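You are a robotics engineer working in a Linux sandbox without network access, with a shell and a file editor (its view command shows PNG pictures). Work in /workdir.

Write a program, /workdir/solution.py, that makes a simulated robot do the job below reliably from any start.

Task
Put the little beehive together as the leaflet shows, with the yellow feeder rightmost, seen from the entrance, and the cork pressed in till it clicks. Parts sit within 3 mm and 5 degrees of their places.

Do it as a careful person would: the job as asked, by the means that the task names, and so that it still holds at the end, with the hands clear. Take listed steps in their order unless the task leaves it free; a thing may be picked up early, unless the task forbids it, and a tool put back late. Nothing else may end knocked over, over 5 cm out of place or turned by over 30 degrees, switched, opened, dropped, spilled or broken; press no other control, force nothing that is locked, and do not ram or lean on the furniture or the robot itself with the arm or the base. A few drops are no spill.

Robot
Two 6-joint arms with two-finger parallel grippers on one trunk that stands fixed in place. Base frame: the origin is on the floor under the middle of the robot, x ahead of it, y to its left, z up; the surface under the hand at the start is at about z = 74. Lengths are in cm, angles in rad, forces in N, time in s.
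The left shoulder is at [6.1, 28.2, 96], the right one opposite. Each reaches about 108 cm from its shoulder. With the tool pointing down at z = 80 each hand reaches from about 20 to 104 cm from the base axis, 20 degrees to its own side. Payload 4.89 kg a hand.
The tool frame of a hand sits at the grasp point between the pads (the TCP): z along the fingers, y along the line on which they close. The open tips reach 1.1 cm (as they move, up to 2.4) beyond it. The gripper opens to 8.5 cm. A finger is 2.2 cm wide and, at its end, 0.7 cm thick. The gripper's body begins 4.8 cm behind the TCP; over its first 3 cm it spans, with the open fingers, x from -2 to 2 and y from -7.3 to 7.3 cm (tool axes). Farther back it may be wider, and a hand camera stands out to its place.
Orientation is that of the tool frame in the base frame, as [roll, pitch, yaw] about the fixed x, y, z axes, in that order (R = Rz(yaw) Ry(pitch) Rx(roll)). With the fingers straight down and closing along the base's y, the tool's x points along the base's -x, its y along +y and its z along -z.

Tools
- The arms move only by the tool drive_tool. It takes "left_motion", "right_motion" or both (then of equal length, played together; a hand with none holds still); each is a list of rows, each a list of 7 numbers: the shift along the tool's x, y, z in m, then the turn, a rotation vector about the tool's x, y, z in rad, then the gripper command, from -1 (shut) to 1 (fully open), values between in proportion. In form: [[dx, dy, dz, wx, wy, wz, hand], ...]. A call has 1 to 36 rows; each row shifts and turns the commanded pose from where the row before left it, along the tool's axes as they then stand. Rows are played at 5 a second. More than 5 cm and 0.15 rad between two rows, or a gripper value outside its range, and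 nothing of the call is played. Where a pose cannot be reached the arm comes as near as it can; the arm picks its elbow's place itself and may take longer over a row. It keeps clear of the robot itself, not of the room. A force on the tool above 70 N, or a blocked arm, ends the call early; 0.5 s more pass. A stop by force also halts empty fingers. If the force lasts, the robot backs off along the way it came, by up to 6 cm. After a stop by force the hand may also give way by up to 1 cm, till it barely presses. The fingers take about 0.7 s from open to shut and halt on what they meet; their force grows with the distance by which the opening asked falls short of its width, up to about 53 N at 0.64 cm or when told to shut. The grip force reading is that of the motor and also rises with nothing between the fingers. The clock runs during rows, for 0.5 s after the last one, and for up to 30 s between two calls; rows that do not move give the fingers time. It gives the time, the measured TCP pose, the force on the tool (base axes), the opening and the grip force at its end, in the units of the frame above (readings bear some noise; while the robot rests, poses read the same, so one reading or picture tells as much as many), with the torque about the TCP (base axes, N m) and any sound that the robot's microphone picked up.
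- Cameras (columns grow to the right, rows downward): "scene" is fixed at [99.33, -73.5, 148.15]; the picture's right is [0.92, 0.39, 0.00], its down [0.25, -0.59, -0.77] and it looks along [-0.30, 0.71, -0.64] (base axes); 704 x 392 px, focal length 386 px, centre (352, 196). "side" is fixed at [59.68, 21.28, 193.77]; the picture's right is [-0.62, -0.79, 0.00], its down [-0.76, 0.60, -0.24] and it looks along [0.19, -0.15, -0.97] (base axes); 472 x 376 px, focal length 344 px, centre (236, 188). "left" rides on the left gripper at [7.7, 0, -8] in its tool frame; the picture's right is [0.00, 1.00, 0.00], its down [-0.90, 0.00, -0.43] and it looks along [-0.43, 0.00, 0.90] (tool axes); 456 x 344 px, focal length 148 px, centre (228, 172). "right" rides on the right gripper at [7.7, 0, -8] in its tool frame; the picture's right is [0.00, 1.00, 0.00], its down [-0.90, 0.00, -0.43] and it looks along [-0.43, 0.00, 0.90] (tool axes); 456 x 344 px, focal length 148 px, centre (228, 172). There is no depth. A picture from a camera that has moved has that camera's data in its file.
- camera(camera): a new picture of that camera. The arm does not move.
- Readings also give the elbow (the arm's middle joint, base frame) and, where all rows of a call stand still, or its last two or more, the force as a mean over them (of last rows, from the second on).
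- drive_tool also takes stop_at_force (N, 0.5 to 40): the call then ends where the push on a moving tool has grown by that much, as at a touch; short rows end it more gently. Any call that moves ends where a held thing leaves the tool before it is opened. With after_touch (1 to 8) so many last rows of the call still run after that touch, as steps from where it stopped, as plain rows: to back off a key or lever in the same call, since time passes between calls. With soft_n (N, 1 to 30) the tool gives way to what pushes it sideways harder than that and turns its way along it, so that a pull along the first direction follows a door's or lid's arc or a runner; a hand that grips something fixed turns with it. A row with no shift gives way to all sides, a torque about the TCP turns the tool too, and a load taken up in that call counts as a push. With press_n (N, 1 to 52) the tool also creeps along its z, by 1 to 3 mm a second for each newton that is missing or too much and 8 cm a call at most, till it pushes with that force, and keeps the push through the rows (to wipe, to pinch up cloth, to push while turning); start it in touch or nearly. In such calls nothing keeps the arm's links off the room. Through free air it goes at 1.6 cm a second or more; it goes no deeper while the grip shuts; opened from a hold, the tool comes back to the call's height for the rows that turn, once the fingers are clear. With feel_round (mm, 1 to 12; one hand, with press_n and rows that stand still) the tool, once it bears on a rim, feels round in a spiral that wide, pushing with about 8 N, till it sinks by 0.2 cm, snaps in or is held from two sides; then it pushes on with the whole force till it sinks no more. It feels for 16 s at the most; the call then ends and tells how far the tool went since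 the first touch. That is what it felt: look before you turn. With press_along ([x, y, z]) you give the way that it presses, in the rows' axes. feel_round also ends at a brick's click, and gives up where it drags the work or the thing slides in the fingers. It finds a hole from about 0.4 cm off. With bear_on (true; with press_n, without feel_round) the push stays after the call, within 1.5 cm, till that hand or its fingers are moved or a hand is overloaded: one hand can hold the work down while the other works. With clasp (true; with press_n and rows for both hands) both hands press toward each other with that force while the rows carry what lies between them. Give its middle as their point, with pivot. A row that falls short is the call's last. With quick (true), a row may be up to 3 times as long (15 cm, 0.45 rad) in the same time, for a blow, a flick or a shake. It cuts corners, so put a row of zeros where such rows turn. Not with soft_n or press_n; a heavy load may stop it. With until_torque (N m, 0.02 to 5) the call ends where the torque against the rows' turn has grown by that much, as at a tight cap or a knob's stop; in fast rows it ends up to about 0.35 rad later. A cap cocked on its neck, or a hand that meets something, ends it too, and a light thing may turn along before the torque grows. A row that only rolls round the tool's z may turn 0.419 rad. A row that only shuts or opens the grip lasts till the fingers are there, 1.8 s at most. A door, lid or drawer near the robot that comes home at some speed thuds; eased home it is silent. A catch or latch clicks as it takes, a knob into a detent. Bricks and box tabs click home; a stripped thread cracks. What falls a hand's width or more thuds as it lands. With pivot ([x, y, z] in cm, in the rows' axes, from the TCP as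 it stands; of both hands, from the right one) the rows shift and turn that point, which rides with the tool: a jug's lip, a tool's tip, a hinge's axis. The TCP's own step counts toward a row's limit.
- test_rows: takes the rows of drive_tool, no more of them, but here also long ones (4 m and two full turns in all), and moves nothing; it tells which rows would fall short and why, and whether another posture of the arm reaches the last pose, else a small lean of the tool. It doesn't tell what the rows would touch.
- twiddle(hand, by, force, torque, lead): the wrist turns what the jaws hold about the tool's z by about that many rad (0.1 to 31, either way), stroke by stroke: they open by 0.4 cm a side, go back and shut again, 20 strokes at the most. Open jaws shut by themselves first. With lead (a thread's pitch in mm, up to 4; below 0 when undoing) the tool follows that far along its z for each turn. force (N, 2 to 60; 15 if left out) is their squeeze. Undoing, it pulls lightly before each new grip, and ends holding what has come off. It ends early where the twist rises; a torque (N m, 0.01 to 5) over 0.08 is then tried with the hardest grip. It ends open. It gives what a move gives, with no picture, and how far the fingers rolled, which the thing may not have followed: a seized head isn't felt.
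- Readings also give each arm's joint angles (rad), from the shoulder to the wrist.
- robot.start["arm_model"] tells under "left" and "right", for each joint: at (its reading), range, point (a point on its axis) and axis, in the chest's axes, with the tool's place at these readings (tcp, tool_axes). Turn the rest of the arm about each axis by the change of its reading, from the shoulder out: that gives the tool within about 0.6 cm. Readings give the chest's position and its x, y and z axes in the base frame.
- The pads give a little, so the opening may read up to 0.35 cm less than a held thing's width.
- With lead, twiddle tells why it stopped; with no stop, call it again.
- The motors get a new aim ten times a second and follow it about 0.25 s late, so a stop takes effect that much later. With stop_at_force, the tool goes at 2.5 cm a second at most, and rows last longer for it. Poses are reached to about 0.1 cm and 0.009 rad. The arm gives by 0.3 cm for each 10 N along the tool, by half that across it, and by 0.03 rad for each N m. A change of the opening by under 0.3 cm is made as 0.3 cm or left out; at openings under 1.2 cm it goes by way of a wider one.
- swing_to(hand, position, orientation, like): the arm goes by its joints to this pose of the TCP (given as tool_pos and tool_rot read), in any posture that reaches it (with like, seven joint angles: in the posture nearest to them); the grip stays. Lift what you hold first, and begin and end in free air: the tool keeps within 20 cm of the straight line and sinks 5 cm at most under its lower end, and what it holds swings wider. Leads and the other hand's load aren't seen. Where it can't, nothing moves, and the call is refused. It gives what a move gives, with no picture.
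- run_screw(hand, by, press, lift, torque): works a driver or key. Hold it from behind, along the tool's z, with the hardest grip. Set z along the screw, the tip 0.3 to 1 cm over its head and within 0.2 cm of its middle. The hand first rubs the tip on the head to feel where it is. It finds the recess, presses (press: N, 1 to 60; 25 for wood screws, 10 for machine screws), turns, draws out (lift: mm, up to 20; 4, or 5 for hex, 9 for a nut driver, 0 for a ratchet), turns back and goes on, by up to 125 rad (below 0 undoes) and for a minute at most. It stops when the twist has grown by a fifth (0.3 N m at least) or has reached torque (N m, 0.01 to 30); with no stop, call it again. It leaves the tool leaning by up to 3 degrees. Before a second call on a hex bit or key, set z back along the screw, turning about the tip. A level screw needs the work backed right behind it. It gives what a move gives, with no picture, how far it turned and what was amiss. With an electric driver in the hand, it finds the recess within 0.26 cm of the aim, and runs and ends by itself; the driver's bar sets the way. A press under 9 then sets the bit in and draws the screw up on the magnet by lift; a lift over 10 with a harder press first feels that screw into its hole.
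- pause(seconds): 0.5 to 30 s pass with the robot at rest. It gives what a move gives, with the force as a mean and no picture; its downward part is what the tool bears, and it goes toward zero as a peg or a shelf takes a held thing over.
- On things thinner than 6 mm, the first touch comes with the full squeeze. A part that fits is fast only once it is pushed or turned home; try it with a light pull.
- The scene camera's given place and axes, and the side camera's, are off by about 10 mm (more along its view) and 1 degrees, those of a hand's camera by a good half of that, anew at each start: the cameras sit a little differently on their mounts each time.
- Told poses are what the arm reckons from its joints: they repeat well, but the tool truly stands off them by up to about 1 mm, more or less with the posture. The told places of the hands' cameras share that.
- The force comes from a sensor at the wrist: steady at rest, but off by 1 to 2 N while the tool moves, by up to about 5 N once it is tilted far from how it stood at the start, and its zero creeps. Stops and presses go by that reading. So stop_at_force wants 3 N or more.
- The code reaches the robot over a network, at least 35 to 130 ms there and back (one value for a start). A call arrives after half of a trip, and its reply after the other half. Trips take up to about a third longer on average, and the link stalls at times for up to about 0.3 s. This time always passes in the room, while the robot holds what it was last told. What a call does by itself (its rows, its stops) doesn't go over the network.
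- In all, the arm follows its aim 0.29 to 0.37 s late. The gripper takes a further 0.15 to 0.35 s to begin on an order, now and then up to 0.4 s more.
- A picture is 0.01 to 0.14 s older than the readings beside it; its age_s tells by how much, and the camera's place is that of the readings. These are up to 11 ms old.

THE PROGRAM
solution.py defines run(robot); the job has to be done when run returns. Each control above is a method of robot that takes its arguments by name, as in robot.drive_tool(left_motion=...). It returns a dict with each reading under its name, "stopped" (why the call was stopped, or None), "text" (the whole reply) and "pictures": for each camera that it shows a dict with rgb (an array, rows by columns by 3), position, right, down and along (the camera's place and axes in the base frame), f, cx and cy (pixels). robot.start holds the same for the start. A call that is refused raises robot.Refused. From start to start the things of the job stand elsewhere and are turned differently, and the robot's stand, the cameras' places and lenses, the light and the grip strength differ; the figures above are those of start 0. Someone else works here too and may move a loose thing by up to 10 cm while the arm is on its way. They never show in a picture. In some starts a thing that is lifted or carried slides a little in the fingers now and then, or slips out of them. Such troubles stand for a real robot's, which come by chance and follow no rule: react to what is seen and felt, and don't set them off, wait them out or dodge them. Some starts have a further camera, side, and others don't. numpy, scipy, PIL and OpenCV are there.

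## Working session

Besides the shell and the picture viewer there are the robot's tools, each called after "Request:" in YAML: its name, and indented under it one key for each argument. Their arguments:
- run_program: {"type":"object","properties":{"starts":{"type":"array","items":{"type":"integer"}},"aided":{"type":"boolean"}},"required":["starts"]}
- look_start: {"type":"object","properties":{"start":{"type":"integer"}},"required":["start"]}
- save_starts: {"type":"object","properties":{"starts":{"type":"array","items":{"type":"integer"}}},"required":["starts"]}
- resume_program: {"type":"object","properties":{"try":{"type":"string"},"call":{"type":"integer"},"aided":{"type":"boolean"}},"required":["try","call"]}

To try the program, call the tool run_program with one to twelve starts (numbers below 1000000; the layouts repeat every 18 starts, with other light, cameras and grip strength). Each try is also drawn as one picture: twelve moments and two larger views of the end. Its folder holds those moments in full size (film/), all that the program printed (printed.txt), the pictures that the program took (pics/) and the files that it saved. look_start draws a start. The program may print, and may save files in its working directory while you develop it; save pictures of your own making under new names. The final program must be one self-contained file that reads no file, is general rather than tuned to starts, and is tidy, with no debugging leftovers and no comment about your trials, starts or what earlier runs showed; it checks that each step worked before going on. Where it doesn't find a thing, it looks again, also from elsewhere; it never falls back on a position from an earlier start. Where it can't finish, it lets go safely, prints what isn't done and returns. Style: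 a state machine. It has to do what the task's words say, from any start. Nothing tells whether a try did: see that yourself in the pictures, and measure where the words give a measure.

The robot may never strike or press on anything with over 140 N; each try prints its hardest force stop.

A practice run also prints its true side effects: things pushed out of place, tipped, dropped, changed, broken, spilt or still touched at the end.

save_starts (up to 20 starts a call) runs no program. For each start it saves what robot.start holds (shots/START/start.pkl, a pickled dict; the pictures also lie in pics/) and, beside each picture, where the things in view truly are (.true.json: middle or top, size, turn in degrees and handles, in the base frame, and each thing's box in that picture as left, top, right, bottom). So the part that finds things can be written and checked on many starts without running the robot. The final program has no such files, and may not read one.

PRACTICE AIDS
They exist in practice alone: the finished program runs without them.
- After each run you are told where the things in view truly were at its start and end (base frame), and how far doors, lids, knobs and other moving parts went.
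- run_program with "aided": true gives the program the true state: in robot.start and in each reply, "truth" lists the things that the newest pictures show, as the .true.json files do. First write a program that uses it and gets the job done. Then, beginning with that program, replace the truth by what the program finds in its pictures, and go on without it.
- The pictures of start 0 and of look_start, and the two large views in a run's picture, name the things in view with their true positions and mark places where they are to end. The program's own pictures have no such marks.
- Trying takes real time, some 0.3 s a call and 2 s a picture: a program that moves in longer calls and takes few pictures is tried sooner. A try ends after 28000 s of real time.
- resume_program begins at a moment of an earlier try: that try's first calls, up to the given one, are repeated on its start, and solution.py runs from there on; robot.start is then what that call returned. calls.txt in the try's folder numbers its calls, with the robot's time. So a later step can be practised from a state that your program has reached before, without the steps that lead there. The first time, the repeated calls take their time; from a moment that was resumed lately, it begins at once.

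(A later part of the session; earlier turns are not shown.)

```bash
cd /workdir && cat src/j_machine.py
```

```text
# -------------------------------------------------------------------------------- state machine

TOUR = ((72, 8, 0.0), (88, 8, 0.2), (88, 56, 0.2), (72, 56, 0.0))    # x, y and lean of the left hand's viewpoints
GOOD_MATCH, LEAST_MATCH = 0.55, 0.35
MOST_ATTEMPTS = 24      # at one step
MOST_STATIONS = 14      # places that one search looks at
SEAT_FORCE, DRAG_FORCE, CORK_FORCE = 5.0, 5.0, 52.0
TIER_PLAY = 0.12        # by which a tier is aimed off the one below, so that their play doesn't add up
HEADROOMS = (11, 5, 0)  # over all known things, on which a missing part may lie
NUDGES = 0.14 * np.array([(0, 0), (1, 0), (-1, 0), (0, 1), (0, -1), (2, 0), (-2, 0), (1, 1), (-1, -1), (1, -1),
                          (-1, 1), (0, 2), (0, -2), (3, 0), (-3, 0)])     # along and across a part that won't go in


class State(enum.Enum):
    SURVEY = enum.auto()        # look over the table and find the parts
    SEARCH = enum.auto()        # look again, from elsewhere, for what is missing
    INSPECT = enum.auto()       # look at the hive from all sides after trouble there
    CHOOSE = enum.auto()        # choose the next part, hand, grasp and goal
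    APPROACH = enum.auto()      # go over the part and see where it stands now
    DRAG = enum.auto()          # pull a part that can't be taken into the open
    GRASP = enum.auto()
    CARRY = enum.auto()
    SEAT = enum.auto()          # lower the part into its place in the hive
    SET_DOWN = enum.auto()      # lower it onto the table
    PRESS = enum.auto()         # push the cork home
    CHECK = enum.auto()         # see whether the part sits where it should
    RECOVER = enum.auto()       # take stock after trouble
    FINISH = enum.auto()
    DONE = enum.auto()


def levelled(thing):
    """The thing's pose, set upright on its support if it is nearly so, and the leeway for fitting it from there."""
    height = thing.pose[2, 3] - TABLE_HEIGHT
    level = min(thing.kind.levels, key=lambda each: abs(each - height))
    if abs(level - height) > 0.7 or tilt_of(thing.pose) > 0.08:
        return thing.pose, (0.2, 0.2, 0.1, 0.04, 0.04, 0.04)
    return upright(*thing.pose[:2, 3], TABLE_HEIGHT + level, yaw_of(thing.pose)), (0.3, 0.3, 0.08, 0.005, 0.005, 0.04)


def misfit(thing, goal):
    """How far the thing's middle is off its goal sideways, and by how much it stands proud where it is highest."""
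    off = thing.points - carried(goal, thing.kind.model.points)
    return np.linalg.norm(off[:, :2].mean(axis=0)), off[:, 2].max()


def slipped(view, thing, pads, others, canted):
    """A held thing's pose after a look at it: as it was, unless it has clearly moved between the pads.

    It may slide down; a tier, or a frame that is held near its end, may swing as it does, and a
    canted frame may stay askew.
    """
    place, tier = inverse(pads) @ thing.pose, thing.kind in TIERS
    give = np.outer((1, 0.1), (0.1, 0.1, 0.1) if tier else (0.02, 0.02, 0.03)).ravel()
    lever = abs(carried(place, thing.kind.model.middle)[1]) if thing.kind in RACK_OF else float(tier)

    def refit(drop, more, reaches=(12, 5, 2)):
        found = align(lambda pose: [edge_marks(view, [(thing.kind.model, place)], pose, others)],
                      pads @ shift(z=-drop), give + more, reaches)
        move = inverse(pads) @ found.pose
        return found.match, -move[2, 3], rotation_vector(move)

    options = [(max(refit(0, 0, (3, 2))[0], 0.3), np.eye(4))]
    for swing, least, margin in [(0, 0.27, 0.08)] + [(0.02 + 0.06 * lever, 0.15 * (not tier), 0.14)] * int(lever >= 1):
        match, sunk, turned = refit(0.45, (0, 0, 0.5, swing, 0, 0))
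        if sunk > least:
            slide = shift(z=-sunk) @ turn(x=turned[0] if swing else 0)
            options.append((match - margin - 0.3 * max(sunk - 0.7, 0), slide))
    if canted:
        match, _, turned = refit(0, (0, 0, 0.1, 0, 0.13, 0))
        options.append((match - 0.07, turn(y=turned[1])))
    return pads @ max(options, key=lambda each: each[0])[1] @ place


class Builder:
    """Builds the hive.  Each state is a method that returns the next state."""

    def __init__(self, robot):
        self.hands = [Hand(robot, name) for name in HANDS]
        self.scene = Scene()
        self.planner = Planner([hand.arm for hand in self.hands], self.scene)
        self.site = None        # where the hive is to stand
        self.plan = None
        self.first_view = None  # of the part that is about to be taken
        self.axis = None        # a point of the upright line at which the last tier was aimed
        self.setbacks = 0       # since the part in the hand was taken
        self.in_doubt = False   # whether there was trouble at the hive since it was last inspected
        self.attempts = 0       # since the hive last grew
        self.problem = None

    def run(self):
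        """Goes from state to state; whatever goes wrong in one leads to RECOVER."""
        state = State.SURVEY
        while state is not State.DONE:
            try:
                state = getattr(self, state.name.lower())()
            except Exception as trouble:
                self.problem, self.attempts = str(trouble), self.attempts + 1
                if isinstance(trouble, Trouble) and trouble.lost:
                    self.scene.forget(trouble.lost)
                elif state in (State.CARRY, State.SEAT, State.PRESS, State.CHECK) and self.plan.place is not None:
                    self.in_doubt = True
                state = State.DONE if state is State.FINISH else State.RECOVER

    @property
    def hand(self):
        return self.hands[self.plan.side]

    @property
    def goal(self):
        return self.plan.goal if self.plan.place is None else self.scene.floor.pose @ self.plan.place

    @property
    def skyline(self):
        return Skyline(self.scene.without(*(hand.held for hand in self.hands)))

    @property
    def failures(self):
        """How often the part at hand has given trouble."""
        return sum(thing is self.plan.thing for thing, _ in self.planner.failed)

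    @property
    def corked(self):
        """Whether the part at hand is the cork, and sticks in its hole: pulling it would lift the cover."""
        thing = self.plan.thing
        return (thing.kind is CORK and self.plan.place is not None and misfit(thing, self.goal)[0] < 0.9
                and thing.pose[2, 3] < self.goal[2, 3] + 1.3)

    def sought(self):
        return [kind for kind, count in INVENTORY.items() if len(self.scene.all(kind)) < count]

    def missing(self):
        return [kind for kind in self.sought() if kind.pinches]

    def go_warily(self, hand, goal_for):
        """Takes the hand to the pose that goal_for(skyline) gives, as high over the known things as it can."""
        for headroom in HEADROOMS:
            skyline = Skyline(self.scene.things, headroom)
            with contextlib.suppress(Trouble):
                return hand.travel(goal_for(skyline), skyline)

    def take_turn(self, hand):
        """Sends the other hand out of this one's way."""
        for other in self.hands:
            if other is not hand and apart(other.pose, other.rest)[0] > 2:
                if self.missing():
                    self.go_warily(other, lambda _: other.rest)
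                other.travel(other.rest, self.skyline)

    # ---- seeing

    def relocate(self, members, views, guess, tight, roam=True):
        """Fits things that move as one, each with its place in the first one's frame; False if they aren't seen.

        Where they aren't near the guess, somebody may have moved them: with roam, they are then sought round about.
        A hive that is hidden from these views is taken to stand where it stood.
        """
        lead = members[0][0]
        group = [(thing.kind.model, place) for thing, place in members
                 if place[2, 3] + thing.kind.model.high[2] > lead.kind.model.high[2] - 9]
        others = self.scene.solids(*(thing for thing, _ in members), *(hand.held for hand in self.hands))
        wide = (0.8, 0.8, *tight[2:5], 0.1)
        found = track(views, group, guess, others, tight, (wide, 0.1))
        if lead.place is not None and found.extent < LEAST_EXTENT:
            return True
        if roam and found.match < GOOD_MATCH and not lead.tipped:
            (x, y, z), kind, fixed = guess[:3, 3], lead.kind, others
            if lead.place is not None:      # a hive that was pushed has pushed its neighbours too
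                kind, fixed = dataclasses.replace(kind, levels=(z - TABLE_HEIGHT,)), [TABLE]
            twins = [twin.solid for twin in self.scene.all(lead.kind) if twin is not lead]
            for _, pose in self.scene.sightings(views, kind, (x - 14, x + 14, y - 14, y + 14), 1, fixed)[:2]:
                pose = min(alike_poses(kind, pose), key=lambda each: apart(each, guess)[1])
                other = fit(views, group, pose, others, wide, (5, 2))
                if other.match > max(found.match + 0.1, GOOD_MATCH) and not crowds(kind, other.pose, twins):
                    found = other
        paint = paint_match(views, lead.kind.model, found.pose, others) + 0.2 * (len(members) > 1)
        if found.match < LEAST_MATCH or found.match + paint < 0.7:
            return False
        for thing, place in members:
            thing.pose = found.pose @ place
        return True

    def locate(self, thing, views):
        """Updates a loose thing's pose from close views; False if they don't show it."""
        if thing.kind.loaded:
            return self.relocate([(thing, np.eye(4))] + self.scene.racked(thing), views, *levelled(thing))
        for rack in self.scene.all(RACK_OF.get(thing.kind)):
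            if thing in dict(self.scene.racked(rack)) and self.locate(rack, views):
                return self.relocate([(thing, np.eye(4))], views, thing.pose, (0.05, 0.05, 0.05, 0.005, 0.01, 0.01))
        return self.relocate([(thing, np.eye(4))], views, *levelled(thing))

    def locate_hive(self, views, give=0.1, roam=False):
        """Updates the hive's pose, which may be off by about give, from close views; False if they don't show it."""
        floor = self.scene.floor
        hive = sorted(self.scene.hive, key=lambda thing: (thing.kind not in TIERS, -thing.place[2, 3]))
        height = np.clip(floor.pose[2, 3], TABLE_HEIGHT - 0.15, TABLE_HEIGHT + 0.15)
        guess = upright(*floor.pose[:2, 3], height, yaw_of(floor.pose)) @ hive[0].place
        members = [(thing, inverse(hive[0].place) @ thing.place) for thing in hive]
        seen = self.relocate(members, views, guess, (give, give, give / 3, 0.001, 0.001, give / 10), roam)
        if apart(guess, hive[0].pose)[0] > 2 and len(hive) == 1:
            self.site = floor.place = None
            raise Trouble("the floor has been moved")
        return seen

    def look_holding(self):
        """Takes a picture, and sees in it whether the part has moved in the fingers."""
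        hand, thing, view = self.hand, self.hand.held, self.hand.look()
        canted = thing.kind in RACK_OF and apart(self.plan.taking, self.plan.grasp)[1] > 0.1
        thing.pose = slipped(view, thing, hand.pads, self.scene.solids(thing), canted)
        hand.hold, view.carrying = inverse(hand.pose) @ thing.pose, [thing.solid]
        return view

    def go_beside(self, pose, things):
        """Brings the hand to a place beside this pose from which it has a good view of the things' top."""
        points = np.vstack([thing.points for thing in things])
        points = points[points[:, 2] > points[:, 2].max() - 3]
        solids = [thing.solid for thing in {*self.scene.hive, *things}]
        self.hand.travel(self.hand.vantage(pose, points, self.skyline, solids), self.skyline)

    def look_round(self, point):
        """Views of this point from three sides; what stands near it is located anew."""
        hand, views = self.hands[int(point[1] < 0)], []
        self.take_turn(hand)
        for heading in (1.4, 0, -1.4):
            self.go_warily(hand, functools.partial(hand.viewpoint, point, heading))
            hand.set_opening(FULL_OPENING)
            views.append(hand.look())
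        near = [thing for thing in self.scene.things if np.linalg.norm((thing.middle - point)[:2]) < 16]
        if any(thing.place is not None for thing in near):
            self.locate_hive(views, give=0.3, roam=True)
        for thing in near:
            if thing.place is None:
                self.locate(thing, views)
        return views

    def sits(self, thing, place, views):
        """Fits a part that is at about this place in the hive to the views; True if it is right in it."""
        goal = self.scene.floor.pose @ place
        found = track(views, [(thing.kind.model, np.eye(4))], goal, self.scene.solids(thing),
                      SNUG, ((0.6, 0.6, 1.0, 0.08, 0.08, 0.06), 0.18))
        if found.match < LEAST_MATCH:
            raise Trouble(f"the {thing.kind.name} isn't seen in its place", thing)
        thing.pose = found.pose
        aside, proud = misfit(thing, goal)
        return aside < 0.5 and proud < 0.3

    def count_in(self, thing, place):
        thing.pose, thing.place, self.attempts = self.scene.floor.pose @ place, place, 0

    def take_stock(self, views):
        """Counts the next part in if the views show that it has come to sit in its place, as a dropped one may."""
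        kind, place = STEPS[len(self.scene.hive) - 1]
        for thing in self.scene.loose(kind) if kind is not CORK else ():
            for each in alike_poses(kind, place):
                distance, angle = apart(thing.pose, self.scene.floor.pose @ each)
                if distance < 1.2 and angle < 0.15 and self.sits(thing, each, views):
                    self.count_in(thing, each)

    # ---- states

    def survey(self):
        views = []
        for hand, offset in zip(self.hands, (0, -64)):
            hand.set_opening(FULL_OPENING)
            pictures = [hand.picture()]
            self.take_turn(hand)
            for x, y, lean in TOUR if offset == 0 else TOUR[::-1]:
                hand.follow([tool_down(x, y + offset, TABLE_HEIGHT + 26.5, 0, lean)], step=4.5)
                pictures.append(hand.picture())
            hand.mount_error = mount_error(pictures)[0]
            hand.gain = light_gain([hand.view_of(picture, FULL_OPENING) for picture in pictures])
            views += [hand.view_of(picture, FULL_OPENING) for picture in pictures]
        for kind in INVENTORY:
            self.scene.discover(views, kind)
        if not self.scene.things:
            raise Trouble("nothing is seen on the table")
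        self.scene.outline_surface()
        return State.SEARCH if self.missing() else State.CHOOSE

    def search(self):
        stations, last = [np.array([x, y, TABLE_HEIGHT]) for x in (74, 96) for y in (-48, -16, 16, 48)], HANDY
        if self.scene.lost:
            last = self.scene.lost.middle
            stations.sort(key=lambda station: np.linalg.norm(station - last))
            stations.insert(0, np.r_[last[:2], min(last[2], self.skyline.grown[2][Skyline.cells(last)])])
        visited, views, guesses = [], [], []
        while stations and self.missing():
            visited.append(stations.pop(0))
            views += self.look_round(visited[-1])
            for kind in self.sought():
                doubtful = self.scene.discover(views, kind, visited)
                guesses += [(score, thing) for score, thing in doubtful if not thing.far_from(visited)]
                hints = [thing.middle for score, thing in doubtful if score > HINT_SCORE and thing.far_from(visited)]
                stations = hints[:len(visited) + len(stations) < MOST_STATIONS] + stations
        for _, thing in sorted(guesses, key=lambda each: np.linalg.norm((each[1].middle - last)[:2]) / 150 - each[0]):
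            if thing.kind.pinches and self.scene.has_room(thing):
                self.scene.things.append(thing)
        if self.missing():
            self.problem = "not found: " + ", ".join(kind.name for kind in self.missing())
            return State.FINISH
        if views and self.scene.hive and np.linalg.norm((visited[-1] - self.scene.floor.middle)[:2]) < 16:
            self.in_doubt = False
            self.take_stock(views[-3:])
        return State.CHOOSE

    def inspect(self):
        self.in_doubt = False
        top = max(thing.points[:, 2].max() for thing in self.scene.hive)
        self.take_stock(self.look_round(np.r_[self.scene.floor.pose[:2, 3], top]))
        return State.CHOOSE

    def choose(self):
        if len(self.scene.hive) > len(STEPS) or self.attempts > MOST_ATTEMPTS:
            return State.FINISH
        if self.in_doubt and self.scene.hive:
            return State.INSPECT
        if self.site is None:
            self.scene.outline_surface()
            self.site = self.planner.site()
        floor = self.scene.floor
        if floor.place is None and same_place(FLOOR, floor.pose, self.site, 1.5):
            floor.place = np.eye(4)
        plan = self.planner.next_move(self.site) or self.planner.last_resort()
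        if plan is None:
            self.problem = "no grasp and no way were found for the next part"
            self.attempts += MOST_ATTEMPTS // 3 + 1
            for thing in self.scene.loose(self.scene.next_kind):
                self.scene.forget(thing)
            return State.SEARCH if self.attempts <= MOST_ATTEMPTS else State.FINISH
        self.plan, self.setbacks, self.attempts = plan, 0, self.attempts + 1
        return State.APPROACH

    def approach(self):
        hand, thing, planned = self.hand, self.plan.thing, self.plan.thing.pose
        self.take_turn(hand)
        hand.travel(self.plan.way_in[0], self.skyline)
        hand.set_opening(self.plan.opening)
        self.first_view = hand.look()
        if not self.locate(thing, [self.first_view]):
            self.scene.forget(thing)
            return State.SEARCH
        if not same_place(thing.kind, planned, thing.pose, 1.0):
            return State.CHOOSE
        if self.plan.dragging or tilt_of(self.goal) > TIPPED:
            self.planner.awkward.append(thing.middle)
        return State.DRAG if self.plan.dragging else State.GRASP

    def drag(self):
        hand, thing, (entry, aim) = self.hand, self.plan.thing, self.plan.way_in
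        move = shift(*(self.goal - thing.pose)[:2, 3])
        hand.follow([raised(entry, hand.pose[2, 3] - entry[2, 3])])
        if hand.feel(raised(aim, -0.8), force=4):
            with contextlib.suppress(Trouble):
                hand.follow([move @ hand.pose], FEELING_STEP, **hand.pushing(DRAG_FORCE))
        thing.pose = self.goal
        hand.rise(self.skyline)
        self.scene.forget(thing)
        return State.SEARCH

    def grasp(self):
        hand, plan, thing = self.hand, self.plan, self.plan.thing
        entry, aim = plan.way_in
        hand.follow([raised(entry, hand.pose[2, 3] - entry[2, 3])])
        touched = hand.follow([entry, aim], FEELING_STEP, stop_at_force=4) and hand.pose[2, 3] > aim[2, 3] + 0.3
        view = hand.look()
        if touched or not self.locate(thing, [view]) or apart(aim, thing.pose @ plan.taking)[0] > 0.7:
            raise Trouble(f"the {thing.kind.name} wasn't between the fingers")
        if apart(aim, thing.pose @ plan.taking)[0] < 0.45:
            self.locate(thing, [self.first_view, view])
        if apart(hand.pose, thing.pose @ plan.taking)[0] > 0.2:
            hand.feel(thing.pose @ plan.taking, force=4)
        off = inverse(hand.pose) @ thing.pose @ plan.taking
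        hand.set_opening(0)
        if abs(hand.width - plan.pinch.width + 0.1) > 0.35:
            raise Trouble(f"the fingers didn't shut on the {thing.kind.name}")
        hand.take(thing, shift(off[0, 3], 0, off[2, 3]) @ turn(y=rotation_vector(off)[1]) @ inverse(plan.grasp))
        if self.corked:
            return State.PRESS
        hand.rise(self.skyline)
        self.look_holding()
        return State.CARRY

    def carry(self):
        hand = self.hand
        if self.plan.place is not None:
            self.go_beside(self.goal @ inverse(hand.hold), self.scene.hive)
            if not self.locate_hive([self.look_holding()], give=0.3) and not self.failures:
                raise Trouble("the hive isn't seen where it stood")
        hand.travel(self.goal @ inverse(hand.hold), self.skyline)
        return State.SET_DOWN if self.plan.place is None else State.PRESS if hand.held.kind is CORK else State.SEAT

    def lower(self, nudge=(0, 0)):
        """Brings the held part over its goal, and down to a touch."""
        hand = self.hand
        aim = self.goal @ shift(*nudge) @ inverse(hand.hold)
        hand.feel(raised(aim, hand.pose[2, 3] - aim[2, 3]), SEAT_FORCE)
        if hand.pose[2, 3] < aim[2, 3] + 1.3 or not hand.feel(raised(aim, 1.0), SEAT_FORCE):
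            hand.feel(raised(aim, -0.5), SEAT_FORCE, step=0.2)

    def release(self):
        self.hand.let_go(self.plan.release)
        self.hand.feel(raised(self.hand.pose, 3), force=8)

    def lay_down(self):
        """Lowers what the hand holds onto whatever is under it, and lets it go."""
        self.hand.feel(raised(self.hand.pose, TABLE_HEIGHT - 0.5 - self.hand.held.points[:, 2].min()), SEAT_FORCE)
        self.release()

    def seat(self):
        hand, thing, hanging = self.hand, self.plan.thing, self.plan.thing.kind in RACK_OF
        self.look_holding()
        plumb = np.zeros(2)
        if thing.kind in TIERS and self.axis is not None:
            plumb = carried(inverse(self.goal), self.axis)[:2].clip(-TIER_PLAY, TIER_PLAY)
        around = list(NUDGES[:, ::-1] if hanging else NUDGES)
        nudges, lowest, allowed = [plumb + each for each in around], np.inf, 0.7 if hanging else 0.33
        while nudges:
            nudge = nudges.pop(0)
            self.lower(nudge)
            if not hanging:
                self.look_holding()
            proud = thing.pose[2, 3] - self.goal[2, 3]
            if proud < allowed:
                self.axis = carried(self.goal, np.r_[plumb, 0]) if thing.kind in TIERS else self.axis
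                self.release()
                return State.CHECK
            if proud < lowest - 0.5:
                nudges, lowest = [nudge + each for each in around[1:]], proud
            allowed += 0.015
            hand.feel(raised(hand.pose, 0.9), force=14)
            self.look_holding()
        raise Trouble(f"the {thing.kind.name} doesn't go into its place")

    def set_down(self):
        hand, thing = self.hand, self.plan.thing
        self.look_holding()
        self.lower()
        if misfit(thing, self.goal)[1] > 1.2:
            raise Trouble(f"something is in the way of the {thing.kind.name}")
        self.release()
        if not self.locate(thing, [hand.look()]):
            self.scene.forget(thing)
        return State.SEARCH if self.missing() else State.CHOOSE

    def press(self):
        hand = self.hand
        self.look_holding()
        self.lower()
        hand.push_down(CORK_FORCE, soft_n=SOFT_FORCE)
        if not hand.clicked and self.failures > 0:
            hand.push_down(CORK_FORCE, feel_round=4)
        self.release()
        hand.set_opening(0)
        hand.feel(self.goal @ self.plan.grasp, force=4, step=0.3)
        hand.push_down(CORK_FORCE, soft_n=SOFT_FORCE)
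        self.release()
        return State.CHECK

    def check(self):
        hand, thing = self.hand, self.plan.thing
        thing.pose = self.goal
        if not (thing.kind is CORK and hand.clicked):
            views = [hand.look()]
            self.go_beside(raised(hand.pose, 2), [thing])
            views.append(hand.look())
            if not (self.sits(thing, self.plan.place, views)
                    or self.locate_hive(views) and self.sits(thing, self.plan.place, views)):
                raise Trouble(f"the {thing.kind.name} doesn't sit in its place")
            if thing.kind is CORK and self.failures < 3:
                raise Trouble("the cork hasn't clicked")
        self.count_in(thing, self.plan.place)
        return State.CHOOSE

    def recover(self):
        if self.attempts > (3 if self.plan is None else MOST_ATTEMPTS):
            return State.FINISH
        if self.plan is None:
            return State.SEARCH if self.scene.things else State.SURVEY
        hand, thing = self.hand, self.plan.thing
        self.planner.failed.append((thing, self.plan.number))
        self.setbacks += 1
        if self.corked:
            hand.let_go(self.plan.release)
        if hand.held and self.setbacks == 1:
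            hand.rise(self.skyline)
            if plan := self.planner.put_down(self.plan, self.scene.floor.pose if self.site is None else self.site):
                self.plan = plan
                return State.CARRY
        if hand.held:
            if self.setbacks > 2:
                hand.back_out()
            self.lay_down()
            self.scene.forget(thing)
        hand.let_go(hand.opening or min(self.plan.opening, self.plan.release))
        hand.rise(self.skyline)
        return State.SEARCH if self.missing() else State.CHOOSE

    def finish(self):
        left = [kind.name for kind, _ in STEPS[max(len(self.scene.hive) - 1, 0):]]
        print(f"Not done ({self.problem}): {', '.join(left)}" if left else "The hive is built.")
        for hand in self.hands:
            with contextlib.suppress(Trouble):
                if hand.held:
                    self.lay_down()
                hand.rise(self.skyline)
                hand.travel(hand.rest, self.skyline)
        return State.DONE


def run(robot):
    Builder(robot).run()
```

```bash
cd /workdir && cat src/i_hand.py; ls runs/032_start138 runs/032_start138/film
```

```text
# ---------------------------------------------------------------------------------------- hands

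ROWS_A_CALL = 36
ROW_TURN = 0.13
ROW_DESCENT = 1.6       # slow enough for the robot's own stop to keep an unforeseen blow light
FEELING_STEP = 0.45     # of a row that may end in a touch
SOFT_FORCE = 2.0        # from which a pushing hand gives way sideways


class Trouble(Exception):
    """Something went otherwise than planned."""

    def __init__(self, message, lost=None):
        super().__init__(message)
        self.lost = lost        # a thing that is no longer where it was thought to be


def evenly(path, step):
    """Poses along a path that lie no more than a row apart; they linger at bends, which the arm would cut."""
    moves = np.diff([pose[:3, 3] for pose in path], axis=0)
    spans = np.array([max(distance / step, angle / ROW_TURN, -move[2] / ROW_DESCENT) + 1e-6
                      for (distance, angle), move in zip(map(apart, path, path[1:]), moves)])
    bends = np.linalg.norm(np.diff(moves / spans[:, None], axis=0), axis=1) / 2
    ends = np.cumsum(np.c_[np.r_[0, bends], spans])
    places = np.interp(np.linspace(0, ends[-1], int(ends[-1]) + 2)[1:], ends, np.arange(1, len(ends) + 1) // 2)
    before = np.minimum(places.astype(int), len(path) - 2)
    return [blend(path[index], path[index + 1], place - index) for place, index in zip(places, before)]


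class Hand:
    """Drives one arm with its gripper, and takes its camera's pictures."""

    def __init__(self, robot, name):
        self.robot, self.name, self.reading = robot, name, robot.start
        self.arm = Arm(robot.start, name)
        self.rest = tool_down(*self.arm.base[:2] * [1, 1.1] + [50, 0], TABLE_HEIGHT + 34)
        self.mount_error, self.gain = np.eye(4), 1.0
        self.opening = FULL_OPENING     # as last asked
        self.held = None                # the thing in the fingers
        self.hold = None                # its pose in the tool frame
        self.trail = []                 # the last route, by which it can back out
        self.clicked = False            # whether a click was heard since it last took something

    def read(self, quantity):
        return np.array(self.reading[f"{self.name}_{quantity}"], float)

    @property
    def pose(self):
        return pose_of(self.read("tool_pos"), Rotation.from_euler("xyz", self.read("tool_rot")).as_matrix().T)

    @property
    def width(self):
        return float(np.clip(self.read("width"), 0, FULL_OPENING))

    @property
    def body(self):
        return body_points(max(self.width, self.opening), self.held and (self.held.kind.model, self.hold))

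    @property
    def pads(self):
        """The pose between the pads: they close along its x, and its z points as nearly up as can be."""
        across = self.pose[:3, 1]
        up = unit(UP - across * across[2])
        return pose_of((self.pose @ shift(z=tip_length(self.width) - 0.7))[:3, 3], [across, np.cross(up, across), up])

    def play(self, steps, **options):
        """One call of drive_tool, with a row for each of these changes of pose; True if a touch ended it."""
        command = 2 * self.opening / FULL_OPENING - 1
        rows = [[*map(float, step[:3, 3] / 100), *map(float, rotation_vector(step)), command] for step in steps]
        try:
            self.reading = self.robot.drive_tool(**{f"{self.name}_motion": rows}, **options)
        except self.robot.Refused as refusal:
            raise Trouble(str(refusal)) from refusal
        stopped = self.reading["stopped"]
        self.clicked |= any(sound in self.reading["text"].partition("heard:")[2] for sound in ("click", "snap"))
        if self.held:
            self.held.pose = self.pose @ self.hold
            if self.width < 0.6 or "left the tool" in (stopped or ""):
                lost, self.held = self.held, None
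                raise Trouble(f"the {lost.kind.name} left the fingers", lost)
        if stopped and "as much as was asked" not in stopped:
            raise Trouble(stopped)
        return bool(stopped)

    def follow(self, poses, step=3.5, **options):
        """Moves along the poses and comes to rest; True if a touch ended the move."""
        poses = evenly([self.pose] + poses, step) if poses else []
        while poses:
            count = ROWS_A_CALL - 4
            path, poses = [self.pose] + evenly([self.pose, poses[0]], step) + poses[1:count], poses[count:]
            steps = [inverse(a) @ b for a, b in zip(path, path[1:])]
            if self.play(steps + [np.eye(4)] * (not poses), **options):
                return True
            distance, angle = apart(self.pose, path[-1])
            if distance > 1 or angle > 0.08:
                raise Trouble(f"the {self.name} arm fell short of its pose")
        return False

    def feel(self, pose, force=5.0, step=FEELING_STEP):
        """Goes straight toward the pose until it touches something; True if it did."""
        return self.follow([pose], step, stop_at_force=force)

    def rise(self, skyline):
        """Goes straight up until the hand and what it holds are over all that stands round them."""
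        lacking = skyline.lacking(self.arm, self.body, self.pose[None], room=1)[0]
        if lacking > 0.2 and self.feel(raised(self.pose, lacking), force=14):
            raise Trouble(f"the {self.name} hand is caught")

    def way(self, start, goal, skyline):
        return (route(self.arm, skyline, self.body, start, goal)
                or route(self.arm, skyline, self.body, start, goal, room=1))

    def travel(self, goal, skyline):
        """Goes over all that stands in the way, to the goal or as near above it as is free."""
        back = []
        while not (way := self.way(([self.pose] + back)[-1], goal, skyline)):
            if self.held or len(back) == len(self.trail):
                raise Trouble(f"there is no way for the {self.name} arm")
            back.append(self.trail[-1 - len(back)])
        self.follow(back, step=2)
        if way[0][2, 3] > self.pose[2, 3] + 0.3:
            self.follow(way[:1], step=2)
        self.trail = way
        self.follow(way[1:])

    def back_out(self):
        """Goes back along the last route, from wherever on it the hand is, to its start."""
        reached = np.argmin([apart(self.pose, pose)[0] for pose in self.trail])
        self.follow(self.trail[:reached][::-1], step=2)

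    def pushing(self, force):
        """The options of a move that pushes straight down with this force."""
        return {"press_n": force, "press_along": [*map(float, -UP @ self.pose[:3, :3])]}

    def push_down(self, force, **options):
        """Pushes straight down with this force, and eases off again."""
        with contextlib.suppress(Trouble):
            self.play([np.eye(4)] * 15, **self.pushing(force), **options)
        self.play([np.eye(4)] * 10, **self.pushing(6.0), soft_n=SOFT_FORCE)

    def set_opening(self, opening):
        if opening != self.opening:
            self.opening = opening
            self.play([np.eye(4)] * 2)

    def take(self, thing, hold):
        self.held, self.hold, self.clicked = thing, hold, False

    def let_go(self, opening):
        self.held = None
        self.set_opening(opening)

    def picture(self):
        return self.robot.camera(camera=self.name)["pictures"][self.name]

    def view_of(self, picture, opening):
        clear = clear_of_gripper(picture, CAMERA_MOUNT @ self.mount_error, opening)
        return View(picture, camera_pose(picture) @ self.mount_error, clear, self.gain)

    def look(self):
        return self.view_of(self.picture(), self.width)

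    def vantage(self, near, points, skyline, solids):
        """A pose beside this one, and turned as it is, from which the camera sees most of the points.

        What the hand holds is kept over the table.
        """
        offsets = [(reach * np.cos(angle), reach * np.sin(angle), 0) for reach in (6, 12, 18)
                   for angle in np.arange(12) * np.pi / 6]
        poses = np.array([shift(*offset) @ near for offset in offsets])
        poses[:, 2, 3] += skyline.lacking(self.arm, self.body, poses)
        points = points[np.random.default_rng(0).permutation(len(points))[:150]]
        blank = self.view_of(self.robot.start["pictures"][self.name], self.width)
        scores = []
        for pose, strain in zip(poses, self.arm.strain(poses)):
            blank.pose = pose @ CAMERA_MOUNT
            sight = points[blank.sees(blank.project(points))] - blank.eye
            distances = np.linalg.norm(sight, axis=1)
            held = [(self.held.kind.model, pose @ self.hold)] if self.held else []
            seen = cast(held + solids, blank.eye, unit(sight))[0] > distances - 0.1
            risk = strain / 4 + 3 * any(place[0, 3] < skyline.front + 5 for _, place in held)
            scores.append((1 / np.maximum(distances[seen], 14)).sum() / (1 + risk) + 1e-3 * np.isfinite(strain))
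        return poses[np.argmax(scores)]

    def viewpoint(self, point, heading, skyline):
        """A pose from which the camera looks down at the point from nearby, and about along this heading."""
        ways = np.array(list(itertools.product(range(-1, 40, 4), (1, 0.6, 0.3), (0.1, 0.35, 0.6))))
        poses = np.array([upright(*point, share * heading) @ tool_down(-back, 0, 13, 0, lean)
                          for back, share, lean in ways])
        poses[:, 2, 3] += skyline.lacking(self.arm, self.body, poses)
        costs = self.arm.strain(poses) + np.linalg.norm(poses[:, :3, 3] - point, axis=1) / 4 + ways @ [0, -3, 1]
        return poses[np.argmin(costs)]
runs/032_start138:
calls.txt
film
film.png
pics
printed.txt
solution.py

runs/032_start138/film:
00_0s.png
01_50s.png
02_90s.png
03_134s.png
04_201s.png
05_332s.png
06_577s.png
07_863s.png
08_1169s.png
09_1367s.png
10_1597s.png
11_1813s.png
```

View /workdir/runs/032_start138/film.png

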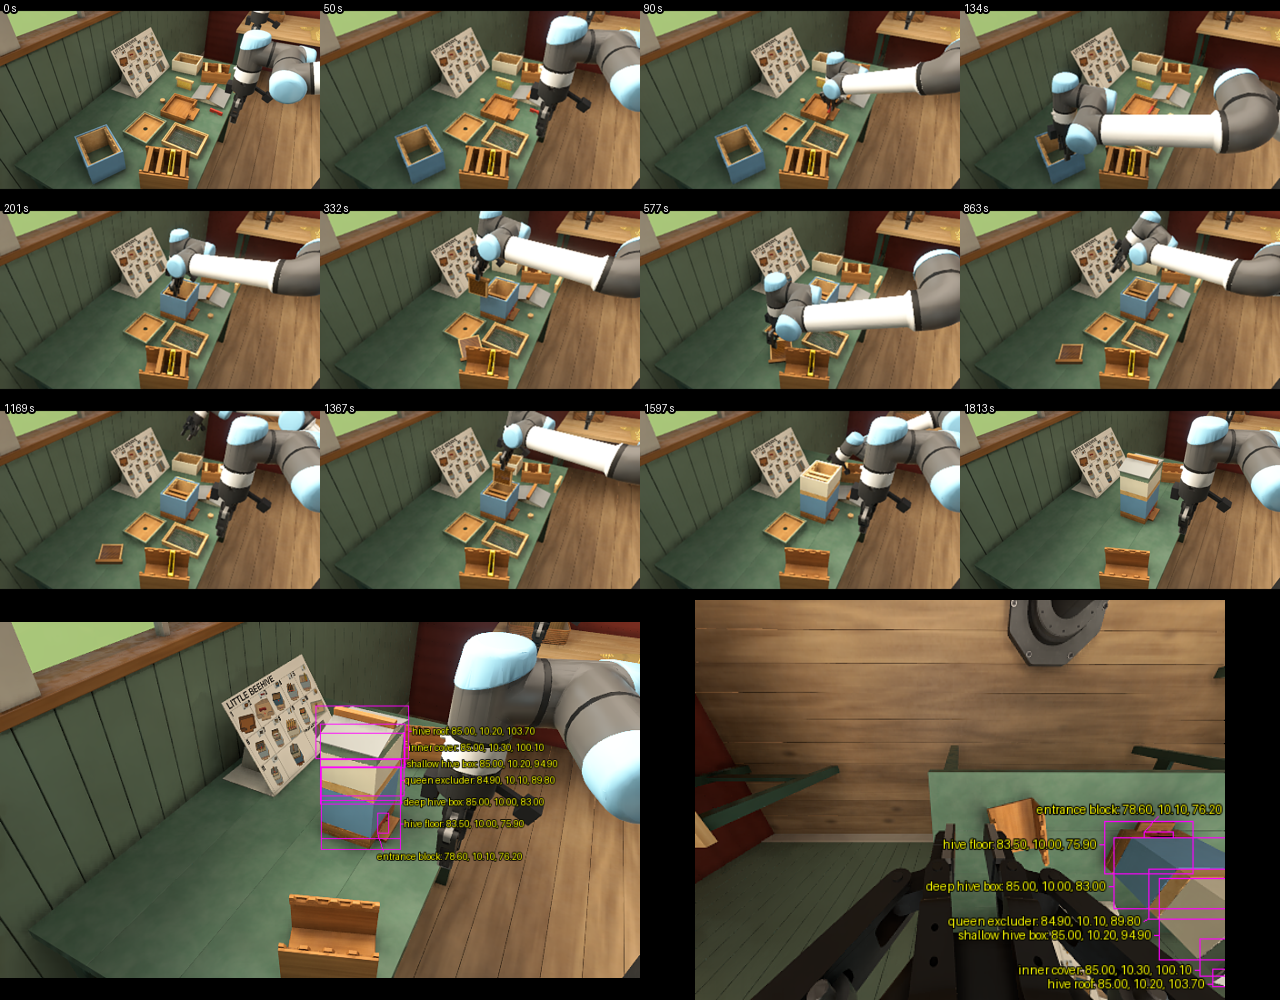

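```bash
cd /workdir && for d in runs/032_*; do echo $d $(wc -l < $d/calls.txt) $(tail -1 $d/calls.txt) "gaps>=29:" $(awk '{t=$2; if (NR>1 && t-p>=29) c++; p=t} END {print c+0}' $d/calls.txt); done; awk '{t=$2; if (NR>1 && t-p>=20) print $1, $2, t-p; p=t}' runs/032_start138/calls.txt; cat dev/h6.py; cat dev/ver.py
```

```text
runs/032_start129 413 413 734.1 s drive_tool gaps>=29: 1
runs/032_start130 430 430 760.6 s drive_tool gaps>=29: 1
runs/032_start131 581 581 889.5 s drive_tool gaps>=29: 1
runs/032_start132 414 414 747.9 s drive_tool gaps>=29: 1
runs/032_start133 370 370 689.2 s drive_tool gaps>=29: 1
runs/032_start134 381 381 663.0 s drive_tool gaps>=29: 0
runs/032_start135 422 422 733.2 s drive_tool gaps>=29: 0
runs/032_start136 436 436 800.3 s drive_tool gaps>=29: 0
runs/032_start137 402 402 701.9 s drive_tool gaps>=29: 0
runs/032_start138 674 674 1813.2 s drive_tool gaps>=29: 7
runs/032_start139 588 588 1460.4 s drive_tool gaps>=29: 11
runs/032_start140 416 416 742.6 s drive_tool gaps>=29: 1
23 50.2 22.3
141 271.7 25
148 312.9 32.2
170 383.8 32.8
186 445.1 32.4
202 501.0 20.7
208 532.3 23.6
215 577.0 32.4
230 631.2 23.8
236 671.0 33.2
251 719.8 21.8
257 762.6 35.4
276 830.7 20
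282 863.2 25.2
288 895.6 25.7
301 940.7 21.8
307 976.6 28.1
313 1013.0 28.8
319 1042.4 23.8
325 1069.4 20.2
331 1101.7 26.5
338 1134.6 25.6
346 1169.4 22.5
352 1200.0 25.6
358 1230.0 23
367 1278.0 34
"""per tier: nudge, hive error, hold error, resulting true offsets (aided runs)"""
from fl import *
import re
R=[]
for run in sorted(os.listdir('/workdir/runs')):
    if run[:3]<'027' or not os.path.exists(f'/workdir/runs/{run}/fits.pkl') or 'The hive is built' not in open(f'/workdir/runs/{run}/printed.txt').read(): continue
    F=[f for f in fits(run) if f['truth']]
    if not F: continue
    end={}
    for f in F:
        if f['n']>=F[-1]['n']-8:
            for t in f['truth']:
                if 'frame' not in t['name']: end[t['name']]=t
    if 'hive floor' not in end: continue
    fl=end['hive floor']; a=np.radians(fl['yaw']); o=np.array(fl['centre'][:2])+1.5*np.array([-np.sin(a),np.cos(a)])
    pos={k.name:np.array(end[n]['centre'][:2])-o for n,k in NAMES.items() if k in TIERS[1:] and n in end}
    seats={}; cur=None; st=''
    for l in open(f'/workdir/runs/{run}/trace.txt'):
        m=re.match(r'([A-Z_]+) #',l)
        if m: st=m[1]
        m=re.match(r'== (.*) at .*\] (left|right) lean (\d+).* -> hive',l)
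        if l.startswith('== '): cur=None
        if m and m[1] in pos: cur=seats[m[1]]=dict(hand=m[2][0],lean=int(m[3]),n=0)
        if cur is None: continue
        e=re.search(r'err \[(.*?)\]',l)
        if l.startswith('      hive') and st=='CARRY' and e: cur['hive']=np.array(e[1].split(),float)[:2]; cur['yaw']=float(l.split('[')[1].split(']')[0].split()[5])
        if l.startswith('      hold') and st in('CARRY','SEAT') and e and not cur['n']: cur.setdefault('holds',[]).append(np.array(e[1].split(),float)[:2])
        m=re.match(r' +lower (?:-0.5 )?\[(.*?)\]',l)
        if m: cur['n']+=1; cur['nudge']=np.array(m[1].split(),float)
    if len(pos)==5: R.append((run,a,pos,seats))
pickle.dump(R,open('/tmp/h6.pkl','wb')); print(len(R))
names=[k.name for k in TIERS[1:]]
D=np.array([[np.linalg.norm(pos[n]) for n in names] for _,_,pos,_ in R]); print('off floor rms',np.sqrt((D**2).mean(0)),'max',D.max(0),'share>0.3',(D.max(1)>0.3).mean(),'>0.25',(D.max(1)>0.25).mean())
S=np.array([np.diff([[0,0]]+[pos[n] for n in names],axis=0) for _,_,pos,_ in R]); print('step mean',S.mean(0).T,'std',S.std(0).T)
for key in ('hive','holds'):
    for h in 'lr':
        for n in names:
            E=np.array([np.mean(s[n][key],axis=0) if key=='holds' else s[n][key] for _,_,_,s in R if n in s and s[n]['hand']==h and key in s[n]])
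            if len(E)>3: print(key,h,n,len(E),E.mean(0),E.std(0))
"""ver.py < pasted end listings ('N: listing' per line): errors of each part from its place"""
import sys,re,numpy as np
Z={'entrance block':76.2,'deep hive box':83.0,'deep frame':83.1,'frame feeder':83.1,'queen excluder':89.8,'shallow hive box':94.9,'shallow frame':95.0,'inner cover':100.1,'hive roof':103.7,'cork bung':99.95,'hive floor':75.9}
ON={'entrance block':'hive floor','deep hive box':'hive floor','deep frame':'deep hive box','frame feeder':'deep hive box','queen excluder':'deep hive box','shallow hive box':'queen excluder','shallow frame':'shallow hive box','inner cover':'shallow hive box','hive roof':'inner cover','cork bung':'inner cover'}
for line in sys.stdin:
    T=[(m[1].strip(),np.array(eval(m[2])),float(m[3])) for m in re.finditer(r'([a-z ]+) middle (\[.*?\]), turned ([-\d.]+)',line)]
    if not T: continue
    R=lambda a:np.array([[np.cos(a),-np.sin(a)],[np.sin(a),np.cos(a)]])
    _,fc,fy=T[0]; F=R(np.radians(fy)); o=fc[:2]+F@[0,1.5]
    P={n:((o if n=='hive floor' else c[:2]),y) for n,c,y in T}; worst=[0,0,0,0]; side=None
    for n,c,y in T[1:]:
        for k,(so,sy) in enumerate((P[ON[n]],P['hive floor'])):
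            sy=fy+(sy-fy+90)%180-90; l=R(np.radians(sy)).T@(c[:2]-so)
            if n=='entrance block': l=l-[0,-6.4]
            if n=='frame feeder': side=l[0]
            if 'frame' in n: l[0]-=min((-5.25,-1.75,1.75,5.25),key=lambda x:abs(x-l[0]))
            worst[k]=max(worst[k],np.linalg.norm(l))
        worst[2]=max(worst[2],abs(c[2]-Z[n]))
        if n!='cork bung': worst[3]=max(worst[3],abs((y-fy+90)%180-90))
    print(line.split(':')[0],len(T),'parts; off support %.2f, off floor %.2f, height %.2f, turn %.0f'%tuple(worst),'feeder x %.1f'%side,'cork',[c[2] for n,c,_ in T if n=='cork bung'])
```

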